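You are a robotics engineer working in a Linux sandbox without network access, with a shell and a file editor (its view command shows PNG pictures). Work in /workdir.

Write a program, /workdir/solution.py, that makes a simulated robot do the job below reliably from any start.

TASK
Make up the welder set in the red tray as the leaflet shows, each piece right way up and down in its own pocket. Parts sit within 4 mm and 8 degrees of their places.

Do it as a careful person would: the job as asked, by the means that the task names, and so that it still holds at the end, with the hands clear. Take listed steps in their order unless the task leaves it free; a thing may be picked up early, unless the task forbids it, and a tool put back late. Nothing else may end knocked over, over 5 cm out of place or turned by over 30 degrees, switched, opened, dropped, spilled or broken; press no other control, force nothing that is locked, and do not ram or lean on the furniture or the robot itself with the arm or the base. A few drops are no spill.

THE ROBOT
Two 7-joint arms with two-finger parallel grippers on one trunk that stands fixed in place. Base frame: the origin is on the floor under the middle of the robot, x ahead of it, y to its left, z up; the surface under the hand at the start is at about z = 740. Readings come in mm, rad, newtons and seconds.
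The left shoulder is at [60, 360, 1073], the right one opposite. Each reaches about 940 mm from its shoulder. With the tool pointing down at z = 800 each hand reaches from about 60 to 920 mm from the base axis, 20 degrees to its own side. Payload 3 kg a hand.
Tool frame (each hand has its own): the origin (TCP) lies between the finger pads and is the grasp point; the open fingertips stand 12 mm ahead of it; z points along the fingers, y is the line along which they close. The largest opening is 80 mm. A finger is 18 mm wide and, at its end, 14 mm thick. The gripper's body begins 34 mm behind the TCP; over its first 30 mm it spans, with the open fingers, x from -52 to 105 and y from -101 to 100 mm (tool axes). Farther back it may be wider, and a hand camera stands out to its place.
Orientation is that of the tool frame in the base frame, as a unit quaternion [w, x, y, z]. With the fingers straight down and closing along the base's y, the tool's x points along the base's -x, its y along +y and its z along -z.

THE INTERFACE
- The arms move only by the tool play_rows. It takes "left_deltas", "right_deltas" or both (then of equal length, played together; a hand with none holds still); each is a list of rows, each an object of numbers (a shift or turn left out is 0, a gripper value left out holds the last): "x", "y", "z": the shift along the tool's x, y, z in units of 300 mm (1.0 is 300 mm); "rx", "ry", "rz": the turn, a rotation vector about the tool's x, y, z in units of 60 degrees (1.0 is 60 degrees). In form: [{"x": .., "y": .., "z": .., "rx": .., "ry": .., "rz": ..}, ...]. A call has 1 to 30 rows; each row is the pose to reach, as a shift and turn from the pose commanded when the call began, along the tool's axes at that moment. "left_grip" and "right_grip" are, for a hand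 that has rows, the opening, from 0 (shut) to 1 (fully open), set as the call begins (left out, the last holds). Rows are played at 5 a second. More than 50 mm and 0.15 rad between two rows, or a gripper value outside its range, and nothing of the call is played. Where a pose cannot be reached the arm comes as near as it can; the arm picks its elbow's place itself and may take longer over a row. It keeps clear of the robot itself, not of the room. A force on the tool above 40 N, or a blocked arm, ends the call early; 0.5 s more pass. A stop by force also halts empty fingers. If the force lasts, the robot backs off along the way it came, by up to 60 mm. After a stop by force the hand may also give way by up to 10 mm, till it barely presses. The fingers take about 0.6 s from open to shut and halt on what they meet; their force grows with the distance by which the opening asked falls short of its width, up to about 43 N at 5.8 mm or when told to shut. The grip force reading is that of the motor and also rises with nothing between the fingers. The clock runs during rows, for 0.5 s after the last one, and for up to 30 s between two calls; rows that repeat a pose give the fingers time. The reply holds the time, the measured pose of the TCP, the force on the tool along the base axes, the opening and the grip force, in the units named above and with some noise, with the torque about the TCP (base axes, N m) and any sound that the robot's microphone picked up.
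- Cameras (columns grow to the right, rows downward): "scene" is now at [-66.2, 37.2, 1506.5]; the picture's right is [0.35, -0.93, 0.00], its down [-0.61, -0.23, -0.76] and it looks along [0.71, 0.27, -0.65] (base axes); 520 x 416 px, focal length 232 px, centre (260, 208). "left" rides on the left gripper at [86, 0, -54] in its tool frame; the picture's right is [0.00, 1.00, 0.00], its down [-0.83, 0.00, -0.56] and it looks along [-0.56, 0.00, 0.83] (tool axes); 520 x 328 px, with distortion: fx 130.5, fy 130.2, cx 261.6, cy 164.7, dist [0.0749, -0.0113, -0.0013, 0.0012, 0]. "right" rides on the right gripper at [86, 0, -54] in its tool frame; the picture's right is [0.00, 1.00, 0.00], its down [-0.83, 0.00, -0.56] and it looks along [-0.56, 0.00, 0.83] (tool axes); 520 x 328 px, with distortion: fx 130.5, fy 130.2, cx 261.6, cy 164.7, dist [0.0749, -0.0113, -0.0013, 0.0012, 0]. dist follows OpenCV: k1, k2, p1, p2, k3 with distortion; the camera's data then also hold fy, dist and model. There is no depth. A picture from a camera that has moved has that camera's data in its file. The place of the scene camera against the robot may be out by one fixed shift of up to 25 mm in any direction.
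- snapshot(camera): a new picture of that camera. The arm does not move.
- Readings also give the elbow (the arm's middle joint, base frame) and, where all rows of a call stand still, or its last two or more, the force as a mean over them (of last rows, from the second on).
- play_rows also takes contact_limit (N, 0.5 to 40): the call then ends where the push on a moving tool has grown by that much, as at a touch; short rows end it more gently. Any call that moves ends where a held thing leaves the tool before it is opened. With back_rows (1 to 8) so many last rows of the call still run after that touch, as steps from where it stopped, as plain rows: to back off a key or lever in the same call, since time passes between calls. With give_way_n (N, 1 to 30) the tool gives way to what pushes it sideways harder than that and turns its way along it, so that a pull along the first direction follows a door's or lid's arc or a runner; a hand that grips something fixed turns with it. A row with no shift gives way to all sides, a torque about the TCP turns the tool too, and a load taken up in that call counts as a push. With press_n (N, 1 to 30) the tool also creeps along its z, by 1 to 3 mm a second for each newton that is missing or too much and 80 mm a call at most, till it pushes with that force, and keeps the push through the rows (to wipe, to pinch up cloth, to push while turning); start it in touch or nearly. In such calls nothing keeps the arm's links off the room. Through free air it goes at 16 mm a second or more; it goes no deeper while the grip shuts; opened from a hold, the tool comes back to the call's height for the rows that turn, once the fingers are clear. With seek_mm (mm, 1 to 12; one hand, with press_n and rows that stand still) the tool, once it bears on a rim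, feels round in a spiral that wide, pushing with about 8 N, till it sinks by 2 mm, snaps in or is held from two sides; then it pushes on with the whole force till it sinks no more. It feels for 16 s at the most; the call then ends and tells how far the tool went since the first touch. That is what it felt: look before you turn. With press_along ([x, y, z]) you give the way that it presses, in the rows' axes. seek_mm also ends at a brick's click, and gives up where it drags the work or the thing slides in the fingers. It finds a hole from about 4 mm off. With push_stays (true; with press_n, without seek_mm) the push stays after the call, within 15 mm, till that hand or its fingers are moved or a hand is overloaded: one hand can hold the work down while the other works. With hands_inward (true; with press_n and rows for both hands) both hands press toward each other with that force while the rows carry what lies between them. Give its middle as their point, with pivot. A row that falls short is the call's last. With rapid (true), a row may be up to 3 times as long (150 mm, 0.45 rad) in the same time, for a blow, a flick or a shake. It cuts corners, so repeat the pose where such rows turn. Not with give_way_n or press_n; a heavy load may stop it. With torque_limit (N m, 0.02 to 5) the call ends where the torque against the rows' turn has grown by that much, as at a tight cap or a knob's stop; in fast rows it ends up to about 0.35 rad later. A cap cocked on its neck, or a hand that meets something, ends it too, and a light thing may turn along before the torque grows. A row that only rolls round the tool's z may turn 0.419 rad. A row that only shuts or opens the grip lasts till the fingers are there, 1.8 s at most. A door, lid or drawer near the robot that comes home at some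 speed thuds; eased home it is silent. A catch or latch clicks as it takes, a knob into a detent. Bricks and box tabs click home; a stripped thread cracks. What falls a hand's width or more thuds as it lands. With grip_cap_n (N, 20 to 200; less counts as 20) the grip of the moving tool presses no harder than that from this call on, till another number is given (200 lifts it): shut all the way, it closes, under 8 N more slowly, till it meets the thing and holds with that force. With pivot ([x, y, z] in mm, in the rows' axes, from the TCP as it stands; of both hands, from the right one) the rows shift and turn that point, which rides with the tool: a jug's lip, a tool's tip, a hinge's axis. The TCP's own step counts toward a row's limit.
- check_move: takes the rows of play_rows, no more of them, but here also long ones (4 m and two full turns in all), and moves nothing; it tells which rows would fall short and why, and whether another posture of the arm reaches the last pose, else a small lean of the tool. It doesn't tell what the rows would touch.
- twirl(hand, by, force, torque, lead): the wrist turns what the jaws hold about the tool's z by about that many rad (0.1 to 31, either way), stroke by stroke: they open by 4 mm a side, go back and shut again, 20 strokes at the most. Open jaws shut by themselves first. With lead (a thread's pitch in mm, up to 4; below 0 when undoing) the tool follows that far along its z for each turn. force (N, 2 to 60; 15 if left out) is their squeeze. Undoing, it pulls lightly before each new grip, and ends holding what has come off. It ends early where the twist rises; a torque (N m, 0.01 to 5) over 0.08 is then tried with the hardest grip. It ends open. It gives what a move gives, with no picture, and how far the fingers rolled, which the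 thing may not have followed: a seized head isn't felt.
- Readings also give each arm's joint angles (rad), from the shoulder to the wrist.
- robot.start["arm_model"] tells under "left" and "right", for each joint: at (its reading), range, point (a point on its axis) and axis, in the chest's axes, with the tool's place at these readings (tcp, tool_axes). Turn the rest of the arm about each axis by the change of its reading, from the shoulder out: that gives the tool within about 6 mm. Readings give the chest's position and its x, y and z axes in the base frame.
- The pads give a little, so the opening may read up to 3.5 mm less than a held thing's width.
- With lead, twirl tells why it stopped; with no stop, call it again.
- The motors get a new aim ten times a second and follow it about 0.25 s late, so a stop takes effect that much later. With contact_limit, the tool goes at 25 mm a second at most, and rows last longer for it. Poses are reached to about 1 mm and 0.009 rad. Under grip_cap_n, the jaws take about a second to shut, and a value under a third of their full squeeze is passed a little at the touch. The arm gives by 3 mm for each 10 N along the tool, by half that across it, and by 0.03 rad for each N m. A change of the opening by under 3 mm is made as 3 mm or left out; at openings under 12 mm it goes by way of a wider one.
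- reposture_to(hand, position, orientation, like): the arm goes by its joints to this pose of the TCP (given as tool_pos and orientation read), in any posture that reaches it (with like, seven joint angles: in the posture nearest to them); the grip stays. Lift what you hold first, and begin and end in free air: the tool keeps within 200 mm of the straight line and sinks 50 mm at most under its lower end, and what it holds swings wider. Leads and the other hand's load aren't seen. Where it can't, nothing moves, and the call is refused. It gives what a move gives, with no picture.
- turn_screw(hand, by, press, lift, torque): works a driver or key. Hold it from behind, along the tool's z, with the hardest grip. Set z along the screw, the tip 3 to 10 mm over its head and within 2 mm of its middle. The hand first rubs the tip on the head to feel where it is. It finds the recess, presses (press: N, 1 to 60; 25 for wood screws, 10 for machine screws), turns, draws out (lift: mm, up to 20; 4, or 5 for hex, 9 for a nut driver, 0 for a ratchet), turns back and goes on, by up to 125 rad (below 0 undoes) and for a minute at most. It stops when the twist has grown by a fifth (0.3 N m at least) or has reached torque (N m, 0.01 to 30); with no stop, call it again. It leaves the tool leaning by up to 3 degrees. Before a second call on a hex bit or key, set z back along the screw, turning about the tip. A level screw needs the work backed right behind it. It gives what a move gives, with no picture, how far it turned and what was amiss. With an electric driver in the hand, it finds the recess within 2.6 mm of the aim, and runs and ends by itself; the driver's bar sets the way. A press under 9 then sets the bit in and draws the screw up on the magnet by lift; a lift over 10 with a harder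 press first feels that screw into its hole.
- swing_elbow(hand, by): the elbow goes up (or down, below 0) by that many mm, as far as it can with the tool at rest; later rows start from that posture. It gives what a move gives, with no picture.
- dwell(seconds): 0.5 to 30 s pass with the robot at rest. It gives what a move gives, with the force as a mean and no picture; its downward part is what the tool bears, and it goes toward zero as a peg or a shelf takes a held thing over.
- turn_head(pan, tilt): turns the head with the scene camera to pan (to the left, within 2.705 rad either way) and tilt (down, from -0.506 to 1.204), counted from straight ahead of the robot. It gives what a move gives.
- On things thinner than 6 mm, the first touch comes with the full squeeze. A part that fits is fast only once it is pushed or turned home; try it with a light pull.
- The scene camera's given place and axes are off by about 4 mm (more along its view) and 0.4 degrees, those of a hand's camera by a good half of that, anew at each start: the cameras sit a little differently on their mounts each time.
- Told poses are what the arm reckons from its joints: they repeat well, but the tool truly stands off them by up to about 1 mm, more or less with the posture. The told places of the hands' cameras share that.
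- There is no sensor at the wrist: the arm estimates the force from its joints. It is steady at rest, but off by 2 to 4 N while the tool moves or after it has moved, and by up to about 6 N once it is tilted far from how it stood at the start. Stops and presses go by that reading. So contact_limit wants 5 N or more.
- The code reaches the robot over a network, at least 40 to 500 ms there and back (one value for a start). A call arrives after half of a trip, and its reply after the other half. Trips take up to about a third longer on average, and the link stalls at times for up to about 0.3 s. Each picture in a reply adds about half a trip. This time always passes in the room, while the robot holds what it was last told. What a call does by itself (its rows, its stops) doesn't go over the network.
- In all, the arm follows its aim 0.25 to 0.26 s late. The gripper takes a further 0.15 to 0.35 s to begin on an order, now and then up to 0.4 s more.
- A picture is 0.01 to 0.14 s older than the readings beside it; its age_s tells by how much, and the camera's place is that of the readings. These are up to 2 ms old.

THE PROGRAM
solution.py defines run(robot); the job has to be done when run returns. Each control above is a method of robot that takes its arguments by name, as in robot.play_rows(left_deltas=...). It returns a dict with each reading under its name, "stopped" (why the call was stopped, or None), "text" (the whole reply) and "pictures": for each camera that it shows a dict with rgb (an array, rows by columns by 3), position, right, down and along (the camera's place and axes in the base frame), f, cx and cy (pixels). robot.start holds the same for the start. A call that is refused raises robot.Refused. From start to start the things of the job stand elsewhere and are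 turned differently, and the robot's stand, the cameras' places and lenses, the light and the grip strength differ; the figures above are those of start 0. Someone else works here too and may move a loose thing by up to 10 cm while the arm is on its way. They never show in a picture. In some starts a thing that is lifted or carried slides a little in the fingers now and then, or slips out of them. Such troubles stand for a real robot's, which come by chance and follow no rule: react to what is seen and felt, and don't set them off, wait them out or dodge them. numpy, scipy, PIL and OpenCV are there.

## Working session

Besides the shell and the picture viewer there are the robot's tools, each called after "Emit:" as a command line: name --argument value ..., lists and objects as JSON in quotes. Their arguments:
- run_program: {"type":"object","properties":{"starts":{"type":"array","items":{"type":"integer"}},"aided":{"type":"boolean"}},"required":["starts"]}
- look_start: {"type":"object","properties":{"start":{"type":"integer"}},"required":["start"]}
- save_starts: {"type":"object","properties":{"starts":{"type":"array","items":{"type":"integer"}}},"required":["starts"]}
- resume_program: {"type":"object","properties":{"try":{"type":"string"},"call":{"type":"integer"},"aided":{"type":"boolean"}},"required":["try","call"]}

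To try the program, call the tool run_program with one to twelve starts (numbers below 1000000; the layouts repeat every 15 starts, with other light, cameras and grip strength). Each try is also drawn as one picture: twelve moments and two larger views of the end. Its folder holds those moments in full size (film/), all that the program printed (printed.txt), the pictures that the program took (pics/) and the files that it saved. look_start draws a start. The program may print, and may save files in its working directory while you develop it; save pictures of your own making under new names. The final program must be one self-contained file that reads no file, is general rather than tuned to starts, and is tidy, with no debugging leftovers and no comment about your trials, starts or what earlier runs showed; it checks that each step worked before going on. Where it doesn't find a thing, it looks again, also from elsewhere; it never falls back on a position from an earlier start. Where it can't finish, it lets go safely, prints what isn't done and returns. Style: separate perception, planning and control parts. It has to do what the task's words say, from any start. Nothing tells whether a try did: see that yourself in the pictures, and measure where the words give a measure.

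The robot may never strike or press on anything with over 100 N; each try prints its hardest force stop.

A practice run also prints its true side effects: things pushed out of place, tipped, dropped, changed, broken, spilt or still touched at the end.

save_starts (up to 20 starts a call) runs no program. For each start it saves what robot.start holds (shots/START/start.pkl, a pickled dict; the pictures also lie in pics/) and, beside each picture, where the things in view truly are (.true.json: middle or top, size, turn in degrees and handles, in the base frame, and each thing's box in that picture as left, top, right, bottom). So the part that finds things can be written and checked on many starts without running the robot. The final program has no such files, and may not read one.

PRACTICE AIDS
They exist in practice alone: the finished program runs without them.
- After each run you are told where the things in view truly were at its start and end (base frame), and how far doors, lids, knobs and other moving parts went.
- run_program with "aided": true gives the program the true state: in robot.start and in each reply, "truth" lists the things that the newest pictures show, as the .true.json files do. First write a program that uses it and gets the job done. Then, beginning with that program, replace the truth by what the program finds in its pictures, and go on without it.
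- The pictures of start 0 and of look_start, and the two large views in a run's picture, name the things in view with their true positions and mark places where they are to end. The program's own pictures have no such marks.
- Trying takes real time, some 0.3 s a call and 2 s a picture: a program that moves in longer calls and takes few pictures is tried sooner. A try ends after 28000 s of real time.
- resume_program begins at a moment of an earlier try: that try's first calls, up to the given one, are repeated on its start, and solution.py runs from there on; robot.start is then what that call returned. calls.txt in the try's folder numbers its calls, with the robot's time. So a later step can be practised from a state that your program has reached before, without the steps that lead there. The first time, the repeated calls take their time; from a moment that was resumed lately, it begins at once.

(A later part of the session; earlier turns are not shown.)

Emit:
run_program --starts '[136,137,138,139,140,141,142,143,144,145,146,147]'

```text
start 136: the program ran to its end; ended at 711 s after 354 calls; force stops 0; side effects: none; picture: runs/043_start136/film.png
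truly, at the start (base frame, mm): moulded set tray middle [627.0, 384.0, 752.0], turned -88.0 degrees; twenty millimetre socket die middle [385.0, 115.0, 754.0], turned -64.0 degrees; twenty millimetre spigot die middle [682.0, 157.0, 755.0], turned 177.0 degrees; twenty-five millimetre socket die middle [414.0, 505.0, 755.0], turned -96.0 degrees; twenty-five millimetre spigot die middle [753.0, 109.0, 756.0], turned -71.0 degrees; thirty-two millimetre socket die middle [425.0, 326.0, 756.0], turned -114.0 degrees; thirty-two millimetre spigot die middle [594.0, 94.0, 757.0], turned 169.0 degrees; forty millimetre socket die middle [380.0, 241.0, 758.0], turned -68.0 degrees; forty millimetre spigot die middle [879.0, 110.0, 759.0], turned -114.0 degrees; tested pipe welder middle [615.0, 663.0, 768.0], turned 1.0 degrees; welder stand middle [628.0, 820.0, 759.0], turned -165.0 degrees; wax marker middle [454.0, 884.0, 748.0], turned 71.0 degrees; round tape measure middle [315.0, 543.0, 751.0], turned -56.0 degrees; cartridge heater middle [675.0, -94.0, 776.0], turned -90.0 degrees; short spacer middle [605.0, -30.0, 747.0], turned -90.0 degrees; ceramic spacer middle [552.0, -45.0, 752.0], turned -90.0 degrees
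truly, at the end (base frame, mm): moulded set tray middle [628.0, 384.0, 752.0], turned -88.0 degrees; twenty millimetre socket die middle [596.0, 517.0, 766.0], turned -72.0 degrees; twenty millimetre spigot die middle [536.0, 516.0, 769.0], turned 176.0 degrees; twenty-five millimetre socket die middle [598.0, 462.0, 767.0], turned -102.0 degrees; twenty-five millimetre spigot die middle [539.0, 461.0, 770.0], turned -74.0 degrees; thirty-two millimetre socket die middle [599.0, 401.0, 768.0], turned -118.0 degrees; thirty-two millimetre spigot die middle [541.0, 399.0, 771.0], turned 176.0 degrees; forty millimetre socket die middle [603.0, 331.0, 770.0], turned -63.0 degrees; forty millimetre spigot die middle [543.0, 328.0, 773.0], turned -110.0 degrees; tested pipe welder middle [686.0, 386.0, 776.0], turned -88.0 degrees; welder stand middle [571.0, 270.0, 769.0], turned -88.0 degrees; wax marker middle [572.0, 234.0, 765.0], turned 92.0 degrees; round tape measure middle [651.0, 493.0, 765.0], turned -48.0 degrees; leaflet middle [878.0, 426.0, 873.0], turned -89.0 degrees; mounting flange middle [515.0, -605.0, 747.0], turned -90.0 degrees
20 mm socket die: something has been moved.
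20 mm socket die: it slipped out of the fingers.
40 mm socket die: it slipped out of the fingers.
tape measure: it has slid in the fingers.
welder stand: it slipped out of the fingers.
The welder set is made up.

start 137: the program ran to its end; ended at 530 s after 299 calls; force stops 0; side effects: none; picture: runs/043_start137/film.png
truly, at the start (base frame, mm): moulded set tray middle [485.0, 498.0, 752.0], turned -167.0 degrees; twenty millimetre socket die middle [471.0, 162.0, 754.0], turned 108.0 degrees; twenty millimetre spigot die middle [520.0, 276.0, 755.0], turned -7.0 degrees; twenty-five millimetre socket die middle [377.0, 85.0, 755.0], turned 15.0 degrees; twenty-five millimetre spigot die middle [672.0, 106.0, 756.0], turned 18.0 degrees; thirty-two millimetre socket die middle [369.0, 177.0, 756.0], turned -74.0 degrees; thirty-two millimetre spigot die middle [596.0, 255.0, 757.0], turned -119.0 degrees; forty millimetre socket die middle [692.0, 188.0, 758.0], turned -30.0 degrees; forty millimetre spigot die middle [562.0, 120.0, 759.0], turned -86.0 degrees; tested pipe welder middle [564.0, 778.0, 768.0], turned -11.0 degrees; welder stand middle [551.0, 963.0, 759.0], turned -42.0 degrees; wax marker middle [674.0, 928.0, 748.0], turned -3.0 degrees; round tape measure middle [303.0, 781.0, 751.0], turned 58.0 degrees; ceramic spacer middle [500.0, 5.0, 752.0], turned -90.0 degrees; ceramic spacer middle [552.0, 5.0, 752.0], turned -90.0 degrees; heat shield middle [510.0, -125.0, 747.0], turned -90.0 degrees
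truly, at the end (base frame, mm): moulded set tray middle [485.0, 498.0, 752.0], turned -167.0 degrees; twenty millimetre socket die middle [610.0, 554.0, 766.0], turned 106.0 degrees; twenty millimetre spigot die middle [596.0, 613.0, 769.0], turned -11.0 degrees; twenty-five millimetre socket die middle [557.0, 542.0, 767.0], turned 22.0 degrees; twenty-five millimetre spigot die middle [543.0, 600.0, 770.0], turned 16.0 degrees; thirty-two millimetre socket die middle [497.0, 528.0, 768.0], turned -77.0 degrees; thirty-two millimetre spigot die middle [483.0, 586.0, 771.0], turned -117.0 degrees; forty millimetre socket die middle [428.0, 513.0, 770.0], turned -35.0 degrees; forty millimetre spigot die middle [414.0, 571.0, 773.0], turned -85.0 degrees; tested pipe welder middle [498.0, 440.0, 776.0], turned -167.0 degrees; welder stand middle [361.0, 533.0, 769.0], turned -167.0 degrees; wax marker middle [326.0, 526.0, 765.0], turned 13.0 degrees; round tape measure middle [597.0, 495.0, 765.0], turned 60.0 degrees; leaflet middle [834.0, 503.0, 873.0], turned -90.0 degrees; mounting flange middle [515.0, -555.0, 747.0], turned -90.0 degrees
32 mm spigot die: something has been moved.
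The welder set is made up.

start 138: the program ran to its end; ended at 602 s after 305 calls; force stops 0; side effects: none; picture: runs/043_start138/film.png
truly, at the start (base frame, mm): moulded set tray middle [616.0, 384.0, 752.0], turned -84.0 degrees; twenty millimetre socket die middle [624.0, 127.0, 754.0], turned 46.0 degrees; twenty millimetre spigot die middle [770.0, 7.0, 755.0], turned 81.0 degrees; twenty-five millimetre socket die middle [435.0, 144.0, 755.0], turned 53.0 degrees; twenty-five millimetre spigot die middle [687.0, 117.0, 756.0], turned -83.0 degrees; thirty-two millimetre socket die middle [679.0, 42.0, 756.0], turned -166.0 degrees; thirty-two millimetre spigot die middle [347.0, 116.0, 757.0], turned 76.0 degrees; forty millimetre socket die middle [517.0, 94.0, 758.0], turned -157.0 degrees; forty millimetre spigot die middle [541.0, -17.0, 759.0], turned 48.0 degrees; tested pipe welder middle [620.0, 630.0, 768.0], turned 0.0 degrees; welder stand middle [570.0, 756.0, 759.0], turned -18.0 degrees; wax marker middle [657.0, 859.0, 748.0], turned -76.0 degrees; round tape measure middle [403.0, 485.0, 751.0], turned 62.0 degrees; ceramic spacer middle [500.0, -95.0, 752.0], turned -90.0 degrees; ceramic spacer middle [552.0, -95.0, 752.0], turned -90.0 degrees; short spacer middle [605.0, -80.0, 747.0], turned -90.0 degrees
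truly, at the end (base frame, mm): moulded set tray middle [612.0, 383.0, 752.0], turned -85.0 degrees; twenty millimetre socket die middle [575.0, 514.0, 766.0], turned 48.0 degrees; twenty millimetre spigot die middle [515.0, 509.0, 769.0], turned 136.0 degrees; twenty-five millimetre socket die middle [579.0, 461.0, 767.0], turned 48.0 degrees; twenty-five millimetre spigot die middle [518.0, 456.0, 770.0], turned -79.0 degrees; thirty-two millimetre socket die middle [584.0, 399.0, 768.0], turned -166.0 degrees; thirty-two millimetre spigot die middle [524.0, 393.0, 771.0], turned 79.0 degrees; forty millimetre socket die middle [589.0, 330.0, 770.0], turned -156.0 degrees; forty millimetre spigot die middle [530.0, 324.0, 773.0], turned 49.0 degrees; tested pipe welder middle [671.0, 387.0, 776.0], turned -85.0 degrees; welder stand middle [560.0, 266.0, 769.0], turned -85.0 degrees; wax marker middle [563.0, 230.0, 765.0], turned -85.0 degrees; round tape measure middle [631.0, 493.0, 765.0], turned 69.0 degrees; leaflet middle [877.0, 377.0, 873.0], turned -91.0 degrees; mounting flange middle [515.0, -655.0, 747.0], turned -90.0 degrees; heat shield middle [510.0, -225.0, 747.0], turned -90.0 degrees
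The welder set is made up.

start 139: the program ran to its end; ended at 496 s after 273 calls; force stops 0; side effects: none; picture: runs/043_start139/film.png
truly, at the start (base frame, mm): moulded set tray middle [604.0, 359.0, 752.0], turned -100.0 degrees; twenty millimetre socket die middle [806.0, 93.0, 754.0], turned 45.0 degrees; twenty millimetre spigot die middle [402.0, 218.0, 755.0], turned 157.0 degrees; twenty-five millimetre socket die middle [402.0, 61.0, 755.0], turned -16.0 degrees; twenty-five millimetre spigot die middle [744.0, 56.0, 756.0], turned 166.0 degrees; thirty-two millimetre socket die middle [590.0, 92.0, 756.0], turned 147.0 degrees; thirty-two millimetre spigot die middle [585.0, -3.0, 757.0], turned -139.0 degrees; forty millimetre socket die middle [305.0, 344.0, 758.0], turned 45.0 degrees; forty millimetre spigot die middle [496.0, 52.0, 759.0], turned -121.0 degrees; tested pipe welder middle [543.0, 628.0, 768.0], turned 2.0 degrees; welder stand middle [645.0, 780.0, 759.0], turned -69.0 degrees; wax marker middle [680.0, 857.0, 748.0], turned 96.0 degrees; round tape measure middle [487.0, 841.0, 751.0], turned 87.0 degrees; ceramic spacer middle [500.0, -95.0, 752.0], turned -90.0 degrees; ceramic spacer middle [552.0, -95.0, 752.0], turned -90.0 degrees; short spacer middle [605.0, -80.0, 747.0], turned -90.0 degrees
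truly, at the end (base frame, mm): moulded set tray middle [604.0, 359.0, 752.0], turned -100.0 degrees; twenty millimetre socket die middle [601.0, 495.0, 766.0], turned 72.0 degrees; twenty millimetre spigot die middle [541.0, 506.0, 769.0], turned 163.0 degrees; twenty-five millimetre socket die middle [591.0, 443.0, 767.0], turned -20.0 degrees; twenty-five millimetre spigot die middle [532.0, 453.0, 770.0], turned 165.0 degrees; thirty-two millimetre socket die middle [581.0, 381.0, 768.0], turned 147.0 degrees; thirty-two millimetre spigot die middle [522.0, 392.0, 771.0], turned -138.0 degrees; forty millimetre socket die middle [569.0, 312.0, 770.0], turned 80.0 degrees; forty millimetre spigot die middle [509.0, 322.0, 773.0], turned -120.0 degrees; tested pipe welder middle [662.0, 348.0, 776.0], turned -100.0 degrees; welder stand middle [524.0, 259.0, 769.0], turned -100.0 degrees; wax marker middle [518.0, 222.0, 765.0], turned 80.0 degrees; round tape measure middle [651.0, 461.0, 765.0], turned 90.0 degrees; leaflet middle [870.0, 385.0, 873.0], turned -90.0 degrees; mounting flange middle [515.0, -655.0, 747.0], turned -90.0 degrees; heat shield middle [510.0, -225.0, 747.0], turned -90.0 degrees
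The welder set is made up.

start 140: the program ran to its end; ended at 483 s after 275 calls; force stops 0; side effects: none; picture: runs/043_start140/film.png
truly, at the start (base frame, mm): moulded set tray middle [619.0, 361.0, 752.0], turned -84.0 degrees; twenty millimetre socket die middle [584.0, 94.0, 754.0], turned 68.0 degrees; twenty millimetre spigot die middle [415.0, 227.0, 755.0], turned 131.0 degrees; twenty-five millimetre socket die middle [355.0, 313.0, 755.0], turned 121.0 degrees; twenty-five millimetre spigot die middle [833.0, 76.0, 756.0], turned 101.0 degrees; thirty-two millimetre socket die middle [600.0, 27.0, 756.0], turned 105.0 degrees; thirty-two millimetre spigot die middle [452.0, 71.0, 757.0], turned 113.0 degrees; forty millimetre socket die middle [694.0, 141.0, 758.0], turned 0.0 degrees; forty millimetre spigot die middle [710.0, 67.0, 759.0], turned -20.0 degrees; tested pipe welder middle [609.0, 631.0, 768.0], turned 7.0 degrees; welder stand middle [576.0, 778.0, 759.0], turned -28.0 degrees; wax marker middle [712.0, 787.0, 748.0], turned 151.0 degrees; round tape measure middle [382.0, 577.0, 751.0], turned 118.0 degrees; ceramic spacer middle [500.0, -95.0, 752.0], turned -90.0 degrees; ceramic spacer middle [552.0, -95.0, 752.0], turned -90.0 degrees; short spacer middle [605.0, -80.0, 747.0], turned -90.0 degrees
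truly, at the end (base frame, mm): moulded set tray middle [619.0, 361.0, 752.0], turned -84.0 degrees; twenty millimetre socket die middle [576.0, 491.0, 766.0], turned 63.0 degrees; twenty millimetre spigot die middle [517.0, 484.0, 769.0], turned 127.0 degrees; twenty-five millimetre socket die middle [583.0, 437.0, 767.0], turned 111.0 degrees; twenty-five millimetre spigot die middle [523.0, 430.0, 770.0], turned 141.0 degrees; thirty-two millimetre socket die middle [590.0, 375.0, 768.0], turned 105.0 degrees; thirty-two millimetre spigot die middle [531.0, 369.0, 771.0], turned 109.0 degrees; forty millimetre socket die middle [598.0, 305.0, 770.0], turned -5.0 degrees; forty millimetre spigot die middle [538.0, 299.0, 773.0], turned -13.0 degrees; tested pipe welder middle [678.0, 367.0, 776.0], turned -84.0 degrees; welder stand middle [570.0, 243.0, 769.0], turned -84.0 degrees; wax marker middle [575.0, 206.0, 765.0], turned 96.0 degrees; round tape measure middle [636.0, 472.0, 765.0], turned 118.0 degrees; leaflet middle [874.0, 370.0, 873.0], turned -90.0 degrees; mounting flange middle [515.0, -655.0, 747.0], turned -90.0 degrees; heat shield middle [510.0, -225.0, 747.0], turned -90.0 degrees
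The welder set is made up.

start 141: the program ran to its end; ended at 556 s after 299 calls; force stops 0; side effects: none; picture: runs/043_start141/film.png
truly, at the start (base frame, mm): moulded set tray middle [485.0, 375.0, 752.0], turned 161.0 degrees; twenty millimetre socket die middle [401.0, 129.0, 754.0], turned 33.0 degrees; twenty millimetre spigot die middle [659.0, -18.0, 755.0], turned 123.0 degrees; twenty-five millimetre socket die middle [369.0, 45.0, 755.0], turned 45.0 degrees; twenty-five millimetre spigot die middle [769.0, 96.0, 756.0], turned 147.0 degrees; thirty-two millimetre socket die middle [756.0, -35.0, 756.0], turned -26.0 degrees; thirty-two millimetre spigot die middle [515.0, 146.0, 757.0], turned -49.0 degrees; forty millimetre socket die middle [531.0, 69.0, 758.0], turned -151.0 degrees; forty millimetre spigot die middle [701.0, 97.0, 759.0], turned -171.0 degrees; tested pipe welder middle [548.0, 665.0, 768.0], turned 1.0 degrees; welder stand middle [811.0, 759.0, 759.0], turned -152.0 degrees; wax marker middle [696.0, 791.0, 748.0], turned 0.0 degrees; round tape measure middle [566.0, 796.0, 751.0], turned 96.0 degrees; short spacer middle [605.0, -80.0, 747.0], turned -90.0 degrees; ceramic spacer middle [552.0, -95.0, 752.0], turned -90.0 degrees; ceramic spacer middle [500.0, -95.0, 752.0], turned -90.0 degrees
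truly, at the end (base frame, mm): moulded set tray middle [485.0, 375.0, 752.0], turned 161.0 degrees; twenty millimetre socket die middle [621.0, 356.0, 766.0], turned 36.0 degrees; twenty millimetre spigot die middle [641.0, 413.0, 769.0], turned 117.0 degrees; twenty-five millimetre socket die middle [570.0, 374.0, 767.0], turned 51.0 degrees; twenty-five millimetre spigot die middle [590.0, 431.0, 770.0], turned 143.0 degrees; thirty-two millimetre socket die middle [511.0, 394.0, 768.0], turned 5.0 degrees; thirty-two millimetre spigot die middle [532.0, 451.0, 771.0], turned -42.0 degrees; forty millimetre socket die middle [445.0, 417.0, 770.0], turned -154.0 degrees; forty millimetre spigot die middle [464.0, 473.0, 773.0], turned -170.0 degrees; tested pipe welder middle [466.0, 320.0, 776.0], turned 161.0 degrees; welder stand middle [400.0, 469.0, 769.0], turned 161.0 degrees; wax marker middle [365.0, 483.0, 765.0], turned -19.0 degrees; round tape measure middle [578.0, 312.0, 765.0], turned 97.0 degrees; leaflet middle [844.0, 360.0, 873.0], turned -90.0 degrees; mounting flange middle [515.0, -655.0, 747.0], turned -90.0 degrees; heat shield middle [510.0, -225.0, 747.0], turned -90.0 degrees
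The welder set is made up.

start 142: the program ran to its end; ended at 501 s after 292 calls; force stops 1, the hardest at 40 N; side effects: none; picture: runs/043_start142/film.png
truly, at the start (base frame, mm): moulded set tray middle [540.0, 411.0, 752.0], turned -170.0 degrees; twenty millimetre socket die middle [555.0, 134.0, 754.0], turned 141.0 degrees; twenty millimetre spigot die middle [613.0, 36.0, 755.0], turned -142.0 degrees; twenty-five millimetre socket die middle [625.0, 151.0, 755.0], turned -14.0 degrees; twenty-five millimetre spigot die middle [347.0, 152.0, 756.0], turned -111.0 degrees; thirty-two millimetre socket die middle [715.0, -11.0, 756.0], turned 125.0 degrees; thirty-two millimetre spigot die middle [519.0, -46.0, 757.0], turned 21.0 degrees; forty millimetre socket die middle [865.0, 62.0, 758.0], turned 4.0 degrees; forty millimetre spigot die middle [552.0, 215.0, 759.0], turned -165.0 degrees; tested pipe welder middle [711.0, 772.0, 768.0], turned -101.0 degrees; welder stand middle [294.0, 671.0, 759.0], turned -21.0 degrees; wax marker middle [425.0, 738.0, 748.0], turned -120.0 degrees; round tape measure middle [291.0, 510.0, 751.0], turned -165.0 degrees; ceramic spacer middle [500.0, -95.0, 752.0], turned -90.0 degrees; ceramic spacer middle [552.0, -95.0, 752.0], turned -90.0 degrees; short spacer middle [605.0, -80.0, 747.0], turned -90.0 degrees
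truly, at the end (base frame, mm): moulded set tray middle [540.0, 410.0, 752.0], turned -170.0 degrees; twenty millimetre socket die middle [667.0, 461.0, 766.0], turned 143.0 degrees; twenty millimetre spigot die middle [656.0, 520.0, 769.0], turned -145.0 degrees; twenty-five millimetre socket die middle [614.0, 451.0, 767.0], turned -11.0 degrees; twenty-five millimetre spigot die middle [603.0, 511.0, 770.0], turned -117.0 degrees; thirty-two millimetre socket die middle [553.0, 440.0, 768.0], turned 132.0 degrees; thirty-two millimetre spigot die middle [542.0, 499.0, 771.0], turned 23.0 degrees; forty millimetre socket die middle [485.0, 427.0, 770.0], turned 33.0 degrees; forty millimetre spigot die middle [473.0, 486.0, 773.0], turned -171.0 degrees; tested pipe welder middle [551.0, 353.0, 776.0], turned -170.0 degrees; welder stand middle [419.0, 450.0, 769.0], turned 10.0 degrees; wax marker middle [383.0, 444.0, 765.0], turned -170.0 degrees; round tape measure middle [652.0, 401.0, 765.0], turned 123.0 degrees; leaflet middle [861.0, 349.0, 873.0], turned -92.0 degrees; mounting flange middle [515.0, -655.0, 747.0], turned -90.0 degrees; heat shield middle [510.0, -225.0, 747.0], turned -90.0 degrees
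The welder set is made up.

start 143: the program ran to its end; ended at 631 s after 316 calls; force stops 0; side effects: none; picture: runs/043_start143/film.png
truly, at the start (base frame, mm): moulded set tray middle [654.0, 424.0, 752.0], turned -87.0 degrees; twenty millimetre socket die middle [720.0, 112.0, 754.0], turned -171.0 degrees; twenty millimetre spigot die middle [705.0, 15.0, 755.0], turned 116.0 degrees; twenty-five millimetre socket die middle [574.0, 88.0, 755.0], turned 118.0 degrees; twenty-five millimetre spigot die middle [853.0, 113.0, 756.0], turned 129.0 degrees; thirty-two millimetre socket die middle [565.0, 177.0, 756.0], turned -101.0 degrees; thirty-two millimetre spigot die middle [646.0, 148.0, 757.0], turned -20.0 degrees; forty millimetre socket die middle [372.0, 294.0, 758.0], turned 110.0 degrees; forty millimetre spigot die middle [784.0, 157.0, 759.0], turned 27.0 degrees; tested pipe welder middle [647.0, 668.0, 768.0], turned 2.0 degrees; welder stand middle [630.0, 866.0, 759.0], turned 91.0 degrees; wax marker middle [866.0, 724.0, 748.0], turned -87.0 degrees; round tape measure middle [348.0, 603.0, 751.0], turned 48.0 degrees; ceramic spacer middle [550.0, -45.0, 752.0], turned -90.0 degrees; ceramic spacer middle [602.0, -45.0, 752.0], turned -90.0 degrees; short spacer middle [655.0, -30.0, 747.0], turned -90.0 degrees
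truly, at the end (base frame, mm): moulded set tray middle [652.0, 426.0, 752.0], turned -87.0 degrees; twenty millimetre socket die middle [617.0, 558.0, 766.0], turned -170.0 degrees; twenty millimetre spigot die middle [558.0, 555.0, 769.0], turned 109.0 degrees; twenty-five millimetre socket die middle [620.0, 505.0, 767.0], turned 116.0 degrees; twenty-five millimetre spigot die middle [561.0, 502.0, 770.0], turned 168.0 degrees; thirty-two millimetre socket die middle [624.0, 442.0, 768.0], turned -96.0 degrees; thirty-two millimetre spigot die middle [565.0, 439.0, 771.0], turned -18.0 degrees; forty millimetre socket die middle [628.0, 372.0, 770.0], turned 110.0 degrees; forty millimetre spigot die middle [568.0, 368.0, 773.0], turned 25.0 degrees; tested pipe welder middle [711.0, 430.0, 776.0], turned -86.0 degrees; welder stand middle [597.0, 310.0, 769.0], turned 93.0 degrees; wax marker middle [599.0, 274.0, 765.0], turned -87.0 degrees; round tape measure middle [674.0, 536.0, 765.0], turned 44.0 degrees; leaflet middle [924.0, 420.0, 873.0], turned -90.0 degrees; mounting flange middle [565.0, -605.0, 747.0], turned -90.0 degrees
The welder set is made up.

start 144: the program ran to its end; ended at 619 s after 293 calls; force stops 0; side effects: none; picture: runs/043_start144/film.png
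truly, at the start (base frame, mm): moulded set tray middle [600.0, 412.0, 752.0], turned -92.0 degrees; twenty millimetre socket die middle [706.0, 199.0, 754.0], turned 171.0 degrees; twenty millimetre spigot die middle [809.0, 73.0, 755.0], turned -139.0 degrees; twenty-five millimetre socket die middle [677.0, 135.0, 755.0], turned -69.0 degrees; twenty-five millimetre spigot die middle [518.0, 107.0, 756.0], turned 131.0 degrees; thirty-two millimetre socket die middle [323.0, 52.0, 756.0], turned 125.0 degrees; thirty-two millimetre spigot die middle [427.0, 62.0, 757.0], turned -122.0 degrees; forty millimetre socket die middle [404.0, 261.0, 758.0], turned -176.0 degrees; forty millimetre spigot die middle [573.0, 198.0, 759.0], turned -94.0 degrees; tested pipe welder middle [606.0, 655.0, 768.0], turned -3.0 degrees; welder stand middle [573.0, 846.0, 759.0], turned 14.0 degrees; wax marker middle [762.0, 827.0, 748.0], turned -51.0 degrees; round tape measure middle [309.0, 489.0, 751.0], turned -94.0 degrees; ceramic spacer middle [500.0, -45.0, 752.0], turned -90.0 degrees; ceramic spacer middle [552.0, -45.0, 752.0], turned -90.0 degrees; short spacer middle [605.0, -30.0, 747.0], turned -90.0 degrees
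truly, at the end (base frame, mm): moulded set tray middle [600.0, 413.0, 752.0], turned -92.0 degrees; twenty millimetre socket die middle [576.0, 547.0, 766.0], turned 164.0 degrees; twenty millimetre spigot die middle [516.0, 549.0, 769.0], turned -87.0 degrees; twenty-five millimetre socket die middle [574.0, 493.0, 767.0], turned -66.0 degrees; twenty-five millimetre spigot die middle [514.0, 495.0, 770.0], turned 135.0 degrees; thirty-two millimetre socket die middle [572.0, 431.0, 768.0], turned 120.0 degrees; thirty-two millimetre spigot die middle [512.0, 433.0, 771.0], turned -121.0 degrees; forty millimetre socket die middle [570.0, 362.0, 770.0], turned 180.0 degrees; forty millimetre spigot die middle [511.0, 363.0, 773.0], turned -73.0 degrees; tested pipe welder middle [659.0, 411.0, 776.0], turned -91.0 degrees; welder stand middle [535.0, 303.0, 769.0], turned 88.0 degrees; wax marker middle [534.0, 265.0, 765.0], turned -91.0 degrees; round tape measure middle [631.0, 520.0, 765.0], turned -90.0 degrees; leaflet middle [868.0, 415.0, 873.0], turned -91.0 degrees; mounting flange middle [515.0, -605.0, 747.0], turned -90.0 degrees
The welder set is made up.

start 145: the program ran to its end; ended at 492 s after 285 calls; force stops 0; side effects: none; picture: runs/043_start145/film.png
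truly, at the start (base frame, mm): moulded set tray middle [627.0, 347.0, 752.0], turned -93.0 degrees; twenty millimetre socket die middle [294.0, 96.0, 754.0], turned -34.0 degrees; twenty millimetre spigot die middle [495.0, 17.0, 755.0], turned 73.0 degrees; twenty-five millimetre socket die middle [410.0, 102.0, 755.0], turned 172.0 degrees; twenty-five millimetre spigot die middle [424.0, 209.0, 756.0], turned 74.0 degrees; thirty-two millimetre socket die middle [681.0, 115.0, 756.0], turned 16.0 degrees; thirty-two millimetre spigot die middle [537.0, 76.0, 757.0], turned 10.0 degrees; forty millimetre socket die middle [853.0, 19.0, 758.0], turned -142.0 degrees; forty millimetre spigot die middle [622.0, 5.0, 759.0], turned 123.0 degrees; tested pipe welder middle [606.0, 601.0, 768.0], turned 1.0 degrees; welder stand middle [799.0, 706.0, 759.0], turned -77.0 degrees; wax marker middle [495.0, 733.0, 748.0], turned -28.0 degrees; round tape measure middle [400.0, 614.0, 751.0], turned -8.0 degrees; ceramic spacer middle [500.0, -95.0, 752.0], turned -90.0 degrees; ceramic spacer middle [552.0, -95.0, 752.0], turned -90.0 degrees; short spacer middle [605.0, -80.0, 747.0], turned -90.0 degrees
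truly, at the end (base frame, mm): moulded set tray middle [627.0, 347.0, 752.0], turned -93.0 degrees; twenty millimetre socket die middle [608.0, 483.0, 766.0], turned -38.0 degrees; twenty millimetre spigot die middle [547.0, 487.0, 769.0], turned 70.0 degrees; twenty-five millimetre socket die middle [605.0, 429.0, 767.0], turned 167.0 degrees; twenty-five millimetre spigot die middle [545.0, 433.0, 770.0], turned 66.0 degrees; thirty-two millimetre socket die middle [602.0, 367.0, 768.0], turned 18.0 degrees; thirty-two millimetre spigot die middle [542.0, 371.0, 771.0], turned 15.0 degrees; forty millimetre socket die middle [598.0, 297.0, 770.0], turned -78.0 degrees; forty millimetre spigot die middle [538.0, 300.0, 773.0], turned 129.0 degrees; tested pipe welder middle [686.0, 344.0, 776.0], turned -93.0 degrees; welder stand middle [560.0, 238.0, 769.0], turned -93.0 degrees; wax marker middle [558.0, 202.0, 765.0], turned -93.0 degrees; round tape measure middle [662.0, 454.0, 765.0], turned -1.0 degrees; leaflet middle [875.0, 398.0, 873.0], turned -91.0 degrees; mounting flange middle [515.0, -655.0, 747.0], turned -90.0 degrees; heat shield middle [510.0, -225.0, 747.0], turned -90.0 degrees
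The welder set is made up.

start 146: the program ran to its end; ended at 522 s after 295 calls; force stops 0; side effects: none; picture: runs/043_start146/film.png
truly, at the start (base frame, mm): moulded set tray middle [627.0, 346.0, 752.0], turned -93.0 degrees; twenty millimetre socket die middle [664.0, 116.0, 754.0], turned 104.0 degrees; twenty millimetre spigot die middle [351.0, 151.0, 755.0], turned -34.0 degrees; twenty-five millimetre socket die middle [520.0, 39.0, 755.0], turned 33.0 degrees; twenty-five millimetre spigot die middle [775.0, 108.0, 756.0], turned 153.0 degrees; thirty-two millimetre socket die middle [780.0, -11.0, 756.0], turned 134.0 degrees; thirty-two millimetre spigot die middle [448.0, 194.0, 757.0], turned -28.0 degrees; forty millimetre socket die middle [533.0, -43.0, 758.0], turned 5.0 degrees; forty millimetre spigot die middle [411.0, 105.0, 759.0], turned -95.0 degrees; tested pipe welder middle [598.0, 619.0, 768.0], turned -179.0 degrees; welder stand middle [520.0, 829.0, 759.0], turned 17.0 degrees; wax marker middle [781.0, 809.0, 748.0], turned 4.0 degrees; round tape measure middle [398.0, 445.0, 751.0], turned -149.0 degrees; ceramic spacer middle [500.0, -95.0, 752.0], turned -90.0 degrees; ceramic spacer middle [552.0, -95.0, 752.0], turned -90.0 degrees; short spacer middle [605.0, -80.0, 747.0], turned -90.0 degrees
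truly, at the end (base frame, mm): moulded set tray middle [627.0, 346.0, 752.0], turned -93.0 degrees; twenty millimetre socket die middle [608.0, 480.0, 766.0], turned 102.0 degrees; twenty millimetre spigot die middle [547.0, 484.0, 769.0], turned -27.0 degrees; twenty-five millimetre socket die middle [605.0, 427.0, 767.0], turned 28.0 degrees; twenty-five millimetre spigot die middle [544.0, 430.0, 770.0], turned 151.0 degrees; thirty-two millimetre socket die middle [601.0, 365.0, 768.0], turned 173.0 degrees; thirty-two millimetre spigot die middle [541.0, 368.0, 771.0], turned -25.0 degrees; forty millimetre socket die middle [597.0, 295.0, 770.0], turned 3.0 degrees; forty millimetre spigot die middle [537.0, 299.0, 773.0], turned -88.0 degrees; tested pipe welder middle [687.0, 342.0, 776.0], turned -93.0 degrees; welder stand middle [560.0, 237.0, 769.0], turned 87.0 degrees; wax marker middle [558.0, 201.0, 765.0], turned 87.0 degrees; round tape measure middle [662.0, 452.0, 765.0], turned -151.0 degrees; leaflet middle [879.0, 359.0, 873.0], turned -90.0 degrees; mounting flange middle [515.0, -655.0, 747.0], turned -90.0 degrees; heat shield middle [510.0, -225.0, 747.0], turned -90.0 degrees
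25 mm socket die: something has been moved.
The welder set is made up.

start 147: the program ran to its end; ended at 517 s after 287 calls; force stops 0; side effects: none; picture: runs/043_start147/film.png
truly, at the start (base frame, mm): moulded set tray middle [620.0, 366.0, 752.0], turned -93.0 degrees; twenty millimetre socket die middle [806.0, 70.0, 754.0], turned -109.0 degrees; twenty millimetre spigot die middle [423.0, 186.0, 755.0], turned 167.0 degrees; twenty-five millimetre socket die middle [452.0, 16.0, 755.0], turned -80.0 degrees; twenty-five millimetre spigot die middle [694.0, 2.0, 756.0], turned 69.0 degrees; thirty-two millimetre socket die middle [316.0, 279.0, 756.0], turned -125.0 degrees; thirty-two millimetre spigot die middle [481.0, 156.0, 757.0], turned 11.0 degrees; forty millimetre socket die middle [702.0, 113.0, 758.0], turned 46.0 degrees; forty millimetre spigot die middle [597.0, 104.0, 759.0], turned 41.0 degrees; tested pipe welder middle [599.0, 640.0, 768.0], turned 1.0 degrees; welder stand middle [672.0, 866.0, 759.0], turned -93.0 degrees; wax marker middle [774.0, 798.0, 748.0], turned -147.0 degrees; round tape measure middle [607.0, 788.0, 751.0], turned 32.0 degrees; mounting flange middle [515.0, -655.0, 747.0], turned -90.0 degrees; large heating plate middle [585.0, -225.0, 805.0], turned -90.0 degrees; heat shield middle [510.0, -225.0, 747.0], turned -90.0 degrees
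truly, at the end (base frame, mm): moulded set tray middle [620.0, 366.0, 752.0], turned -93.0 degrees; twenty millimetre socket die middle [601.0, 502.0, 766.0], turned -88.0 degrees; twenty millimetre spigot die middle [541.0, 506.0, 769.0], turned 164.0 degrees; twenty-five millimetre socket die middle [599.0, 448.0, 767.0], turned -78.0 degrees; twenty-five millimetre spigot die middle [538.0, 451.0, 770.0], turned 69.0 degrees; thirty-two millimetre socket die middle [594.0, 386.0, 768.0], turned -144.0 degrees; thirty-two millimetre spigot die middle [535.0, 389.0, 771.0], turned 11.0 degrees; forty millimetre socket die middle [591.0, 316.0, 770.0], turned 50.0 degrees; forty millimetre spigot die middle [530.0, 319.0, 773.0], turned 43.0 degrees; tested pipe welder middle [679.0, 363.0, 776.0], turned -93.0 degrees; welder stand middle [553.0, 258.0, 769.0], turned -93.0 degrees; wax marker middle [551.0, 221.0, 765.0], turned -93.0 degrees; round tape measure middle [655.0, 472.0, 765.0], turned 28.0 degrees; leaflet middle [874.0, 380.0, 873.0], turned -91.0 degrees; mounting flange middle [515.0, -655.0, 747.0], turned -90.0 degrees; heat shield middle [510.0, -225.0, 747.0], turned -90.0 degrees
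The welder set is made up.
```

```bash
cd /workdir && cmp solution.py dev/solution_v7_plain.py && echo same && wc -l solution.py && ls && ls dev | head -80 && ls -d */ && ls -t runs 2>/dev/null | head
```

```text
same
2101 solution.py
__pycache__
dev
pics
runs
shots
solution.py
src
start0
v
ba_tray.py
base.py
base2.py
bias.py
build.sh
cal.pkl
cam0.py
cases.py
collect.py
e1.py
e10.py
e2.py
e3.py
e4.py
e5.py
e6.py
e7.py
e8.py
e9.py
ed.py
events.py
held2.py
helderr.py
hook.py
hover.py
inhand.py
inject.py
kin.py
layouts.py
lib.py
misplace.py
mk.py
mk.sh
mont.py
mount.py
only.py
pairs.py
plain.py
probe_untangle.py
resumed.py
seatcases.py
seats.py
seeks.py
sf1.py
sf2.py
sf3.py
shapefit.py
sheet_calls.py
slips.py
solution_v5_plain.py
solution_v6_plain.py
solution_v7_plain.py
src_v1
src_v2
src_v2b
src_v3
src_v4
src_v5
src_v6
src_v7
story.sh
t_bend.py
t_bigslide.py
t_cal.py
t_checks.py
t_end.py
t_far.py
t_find.py
t_hand.py
t_joints.py
t_lab.py
t_mark.py
t_marker3.py
t_o.py
t_plan.py
t_rank.py
t_seat2.py
t_seat2b.py
t_seated.py
t_slide.py
__pycache__/
dev/
pics/
runs/
shots/
src/
start0/
v/
043_start136
043_start143
043_start138
043_start144
043_start141
043_start137
043_start146
043_start147
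043_start145
043_start142
```

```bash
cd /workdir && find . -maxdepth 3 -iname '*043*' | head -40
```

```text
./runs/043_start137
./runs/043_start145
./runs/043_start142
./runs/043_start141
./runs/043_start146
./runs/043_start144
./runs/043_start136
./runs/043_start138
./runs/043_start140
./runs/043_start143
./runs/043_start147
./runs/043_start139
```

```bash
cd /workdir && ls runs/043_start142 && cat runs/043_start142/printed.txt | head -80 && grep -n -i 'stop\|force' runs/043_start142/calls.txt | head -30; cat dev/t_end.py | head -80
```

```text
calls.txt
film
film.png
pics
printed.txt
solution.py
The welder set is made up.
from lib import *
for d in sorted(glob.glob(f'/workdir/runs/{sys.argv[1]}_start*')):
    T=pickle.load(open(d+'/log.pkl','rb'))['truth']; tray=truepose(T.values(),'moulded set tray'); out=[]
    for p in PIECES:
        t=T[truename(p)]; s=seat(p,tray); cen=apply(s,(p.corners.min(0)+p.corners.max(0))/2*(p.kind=='welder',p.kind=='welder',1))
        e=np.subtract(t['centre'],cen); yaw=0 if p.is_round else abs(wrap((t['yaw']*DEG-yaw_of(s))*2*np.pi/p.shape.period))*p.shape.period/2/np.pi/DEG
        out.append((np.hypot(*e[:2]),abs(e[2]),t['tilt'],yaw))
    out=np.array(out); print(d.split('/')[-1],'max xy,z,tilt,yaw',out.max(0),[PIECES[i].name for i in out.argmax(0)])
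```

```bash
cd /workdir && for s in 136 137 138 139 140 141 142 143 144 145 146 147; do echo "== $s"; cat runs/043_start$s/printed.txt | cut -c1-200 | tail -25; done
```

```text
== 136
20 mm socket die: something has been moved.
20 mm socket die: it slipped out of the fingers.
40 mm socket die: it slipped out of the fingers.
tape measure: it has slid in the fingers.
welder stand: it slipped out of the fingers.
The welder set is made up.
== 137
32 mm spigot die: something has been moved.
The welder set is made up.
== 138
The welder set is made up.
== 139
The welder set is made up.
== 140
The welder set is made up.
== 141
The welder set is made up.
== 142
The welder set is made up.
== 143
The welder set is made up.
== 144
The welder set is made up.
== 145
The welder set is made up.
== 146
25 mm socket die: something has been moved.
The welder set is made up.
== 147
The welder set is made up.
```

```bash
cd /workdir && cut -c1-170 runs/043_start142/calls.txt | head -12; wc -l runs/043_start142/calls.txt; ls runs/043_start142/film runs/043_start142/pics | head -40; cat dev/plain.py; cat dev/sheet_calls.py; grep -rl 'moulded set tray' runs/043_start142 | head
```

```text
1 5.5 s play_rows
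2 6.5 s play_rows
3 9.6 s play_rows
4 9.7 s snapshot
5 13.3 s play_rows
6 13.3 s snapshot
7 16.7 s play_rows
8 16.8 s snapshot
9 21.0 s play_rows
10 25.1 s play_rows
11 25.2 s snapshot
12 28.2 s play_rows
292 runs/043_start142/calls.txt
runs/043_start142/film:
00_0s.png
01_28s.png
02_51s.png
03_89s.png
04_113s.png
05_147s.png
06_177s.png
07_227s.png
08_289s.png
09_359s.png
10_425s.png
11_501s.png

runs/043_start142/pics:
000_left.json
000_left.png
000_right.json
000_right.png
000_scene.json
000_scene.png
005_left.json
005_left.png
008_left.json
008_left.png
010_left.json
010_left.png
014_left.json
014_left.png
017_left.json
017_left.png
019_left.json
019_left.png
022_left.json
022_left.png
025_left.json
025_left.png
028_left.json
028_left.png
031_left.json
"""views of a plain (hookless) run, calibrated on its first ten pictures"""
from lib import *
import json
def plain(run):
    cam=Camera(MOUNT); V=[]
    for f in sorted(glob.glob(f'/workdir/runs/{run}/pics/*_left.png'))[1:]:
        p=json.load(open(f[:-3]+'json')); p['rgb']=cv2.imread(f)[...,::-1]; V.append(mkview(p,cam))
    cam.table_colour=table_colour(V[:7]); w=World()
    w.tray=calibrate(cam,V[:7],find_tray(V[:7],TABLE_Z,0.2)); w.tray=calibrate(cam,V[:10],w.tray)
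    return V,w
"""sheet_calls.py RUN FROM TO [step]: hand pictures of a plain run between two clock times"""
import cv2,glob,numpy as np,json,sys
run,a,b=sys.argv[1],float(sys.argv[2]),float(sys.argv[3]); st=int(sys.argv[4]) if len(sys.argv)>4 else 1
F=sorted(glob.glob(f'/workdir/runs/{run}/pics/*_left.png'))[1:]
C=[l.split() for l in open(f'/workdir/runs/{run}/calls.txt')]
S=[c for c in C if c[3]=='snapshot']
print(len(F),len(S))
ims=[]
for f in F:
    n=int(f.split('/')[-1][:3]); 
for k,(f,c) in enumerate(zip(F,S)):
    if a<=float(c[1])<=b:
        im=cv2.imread(f)[::-1,::-1]; im=(255*(im/255.)**.75).astype(np.uint8)[20:300,110:410].copy()
        cv2.putText(im,f'{c[0]} {c[1]}s {f[-12:-9]}',(3,14),0,.45,(0,255,255),1); ims.append(im)
ims=ims[::st][:24]
while len(ims)%6: ims.append(ims[0]*0)
cv2.imwrite('/workdir/v/m1.png',np.vstack([np.hstack(ims[i:i+6]) for i in range(0,len(ims),6)]))
```

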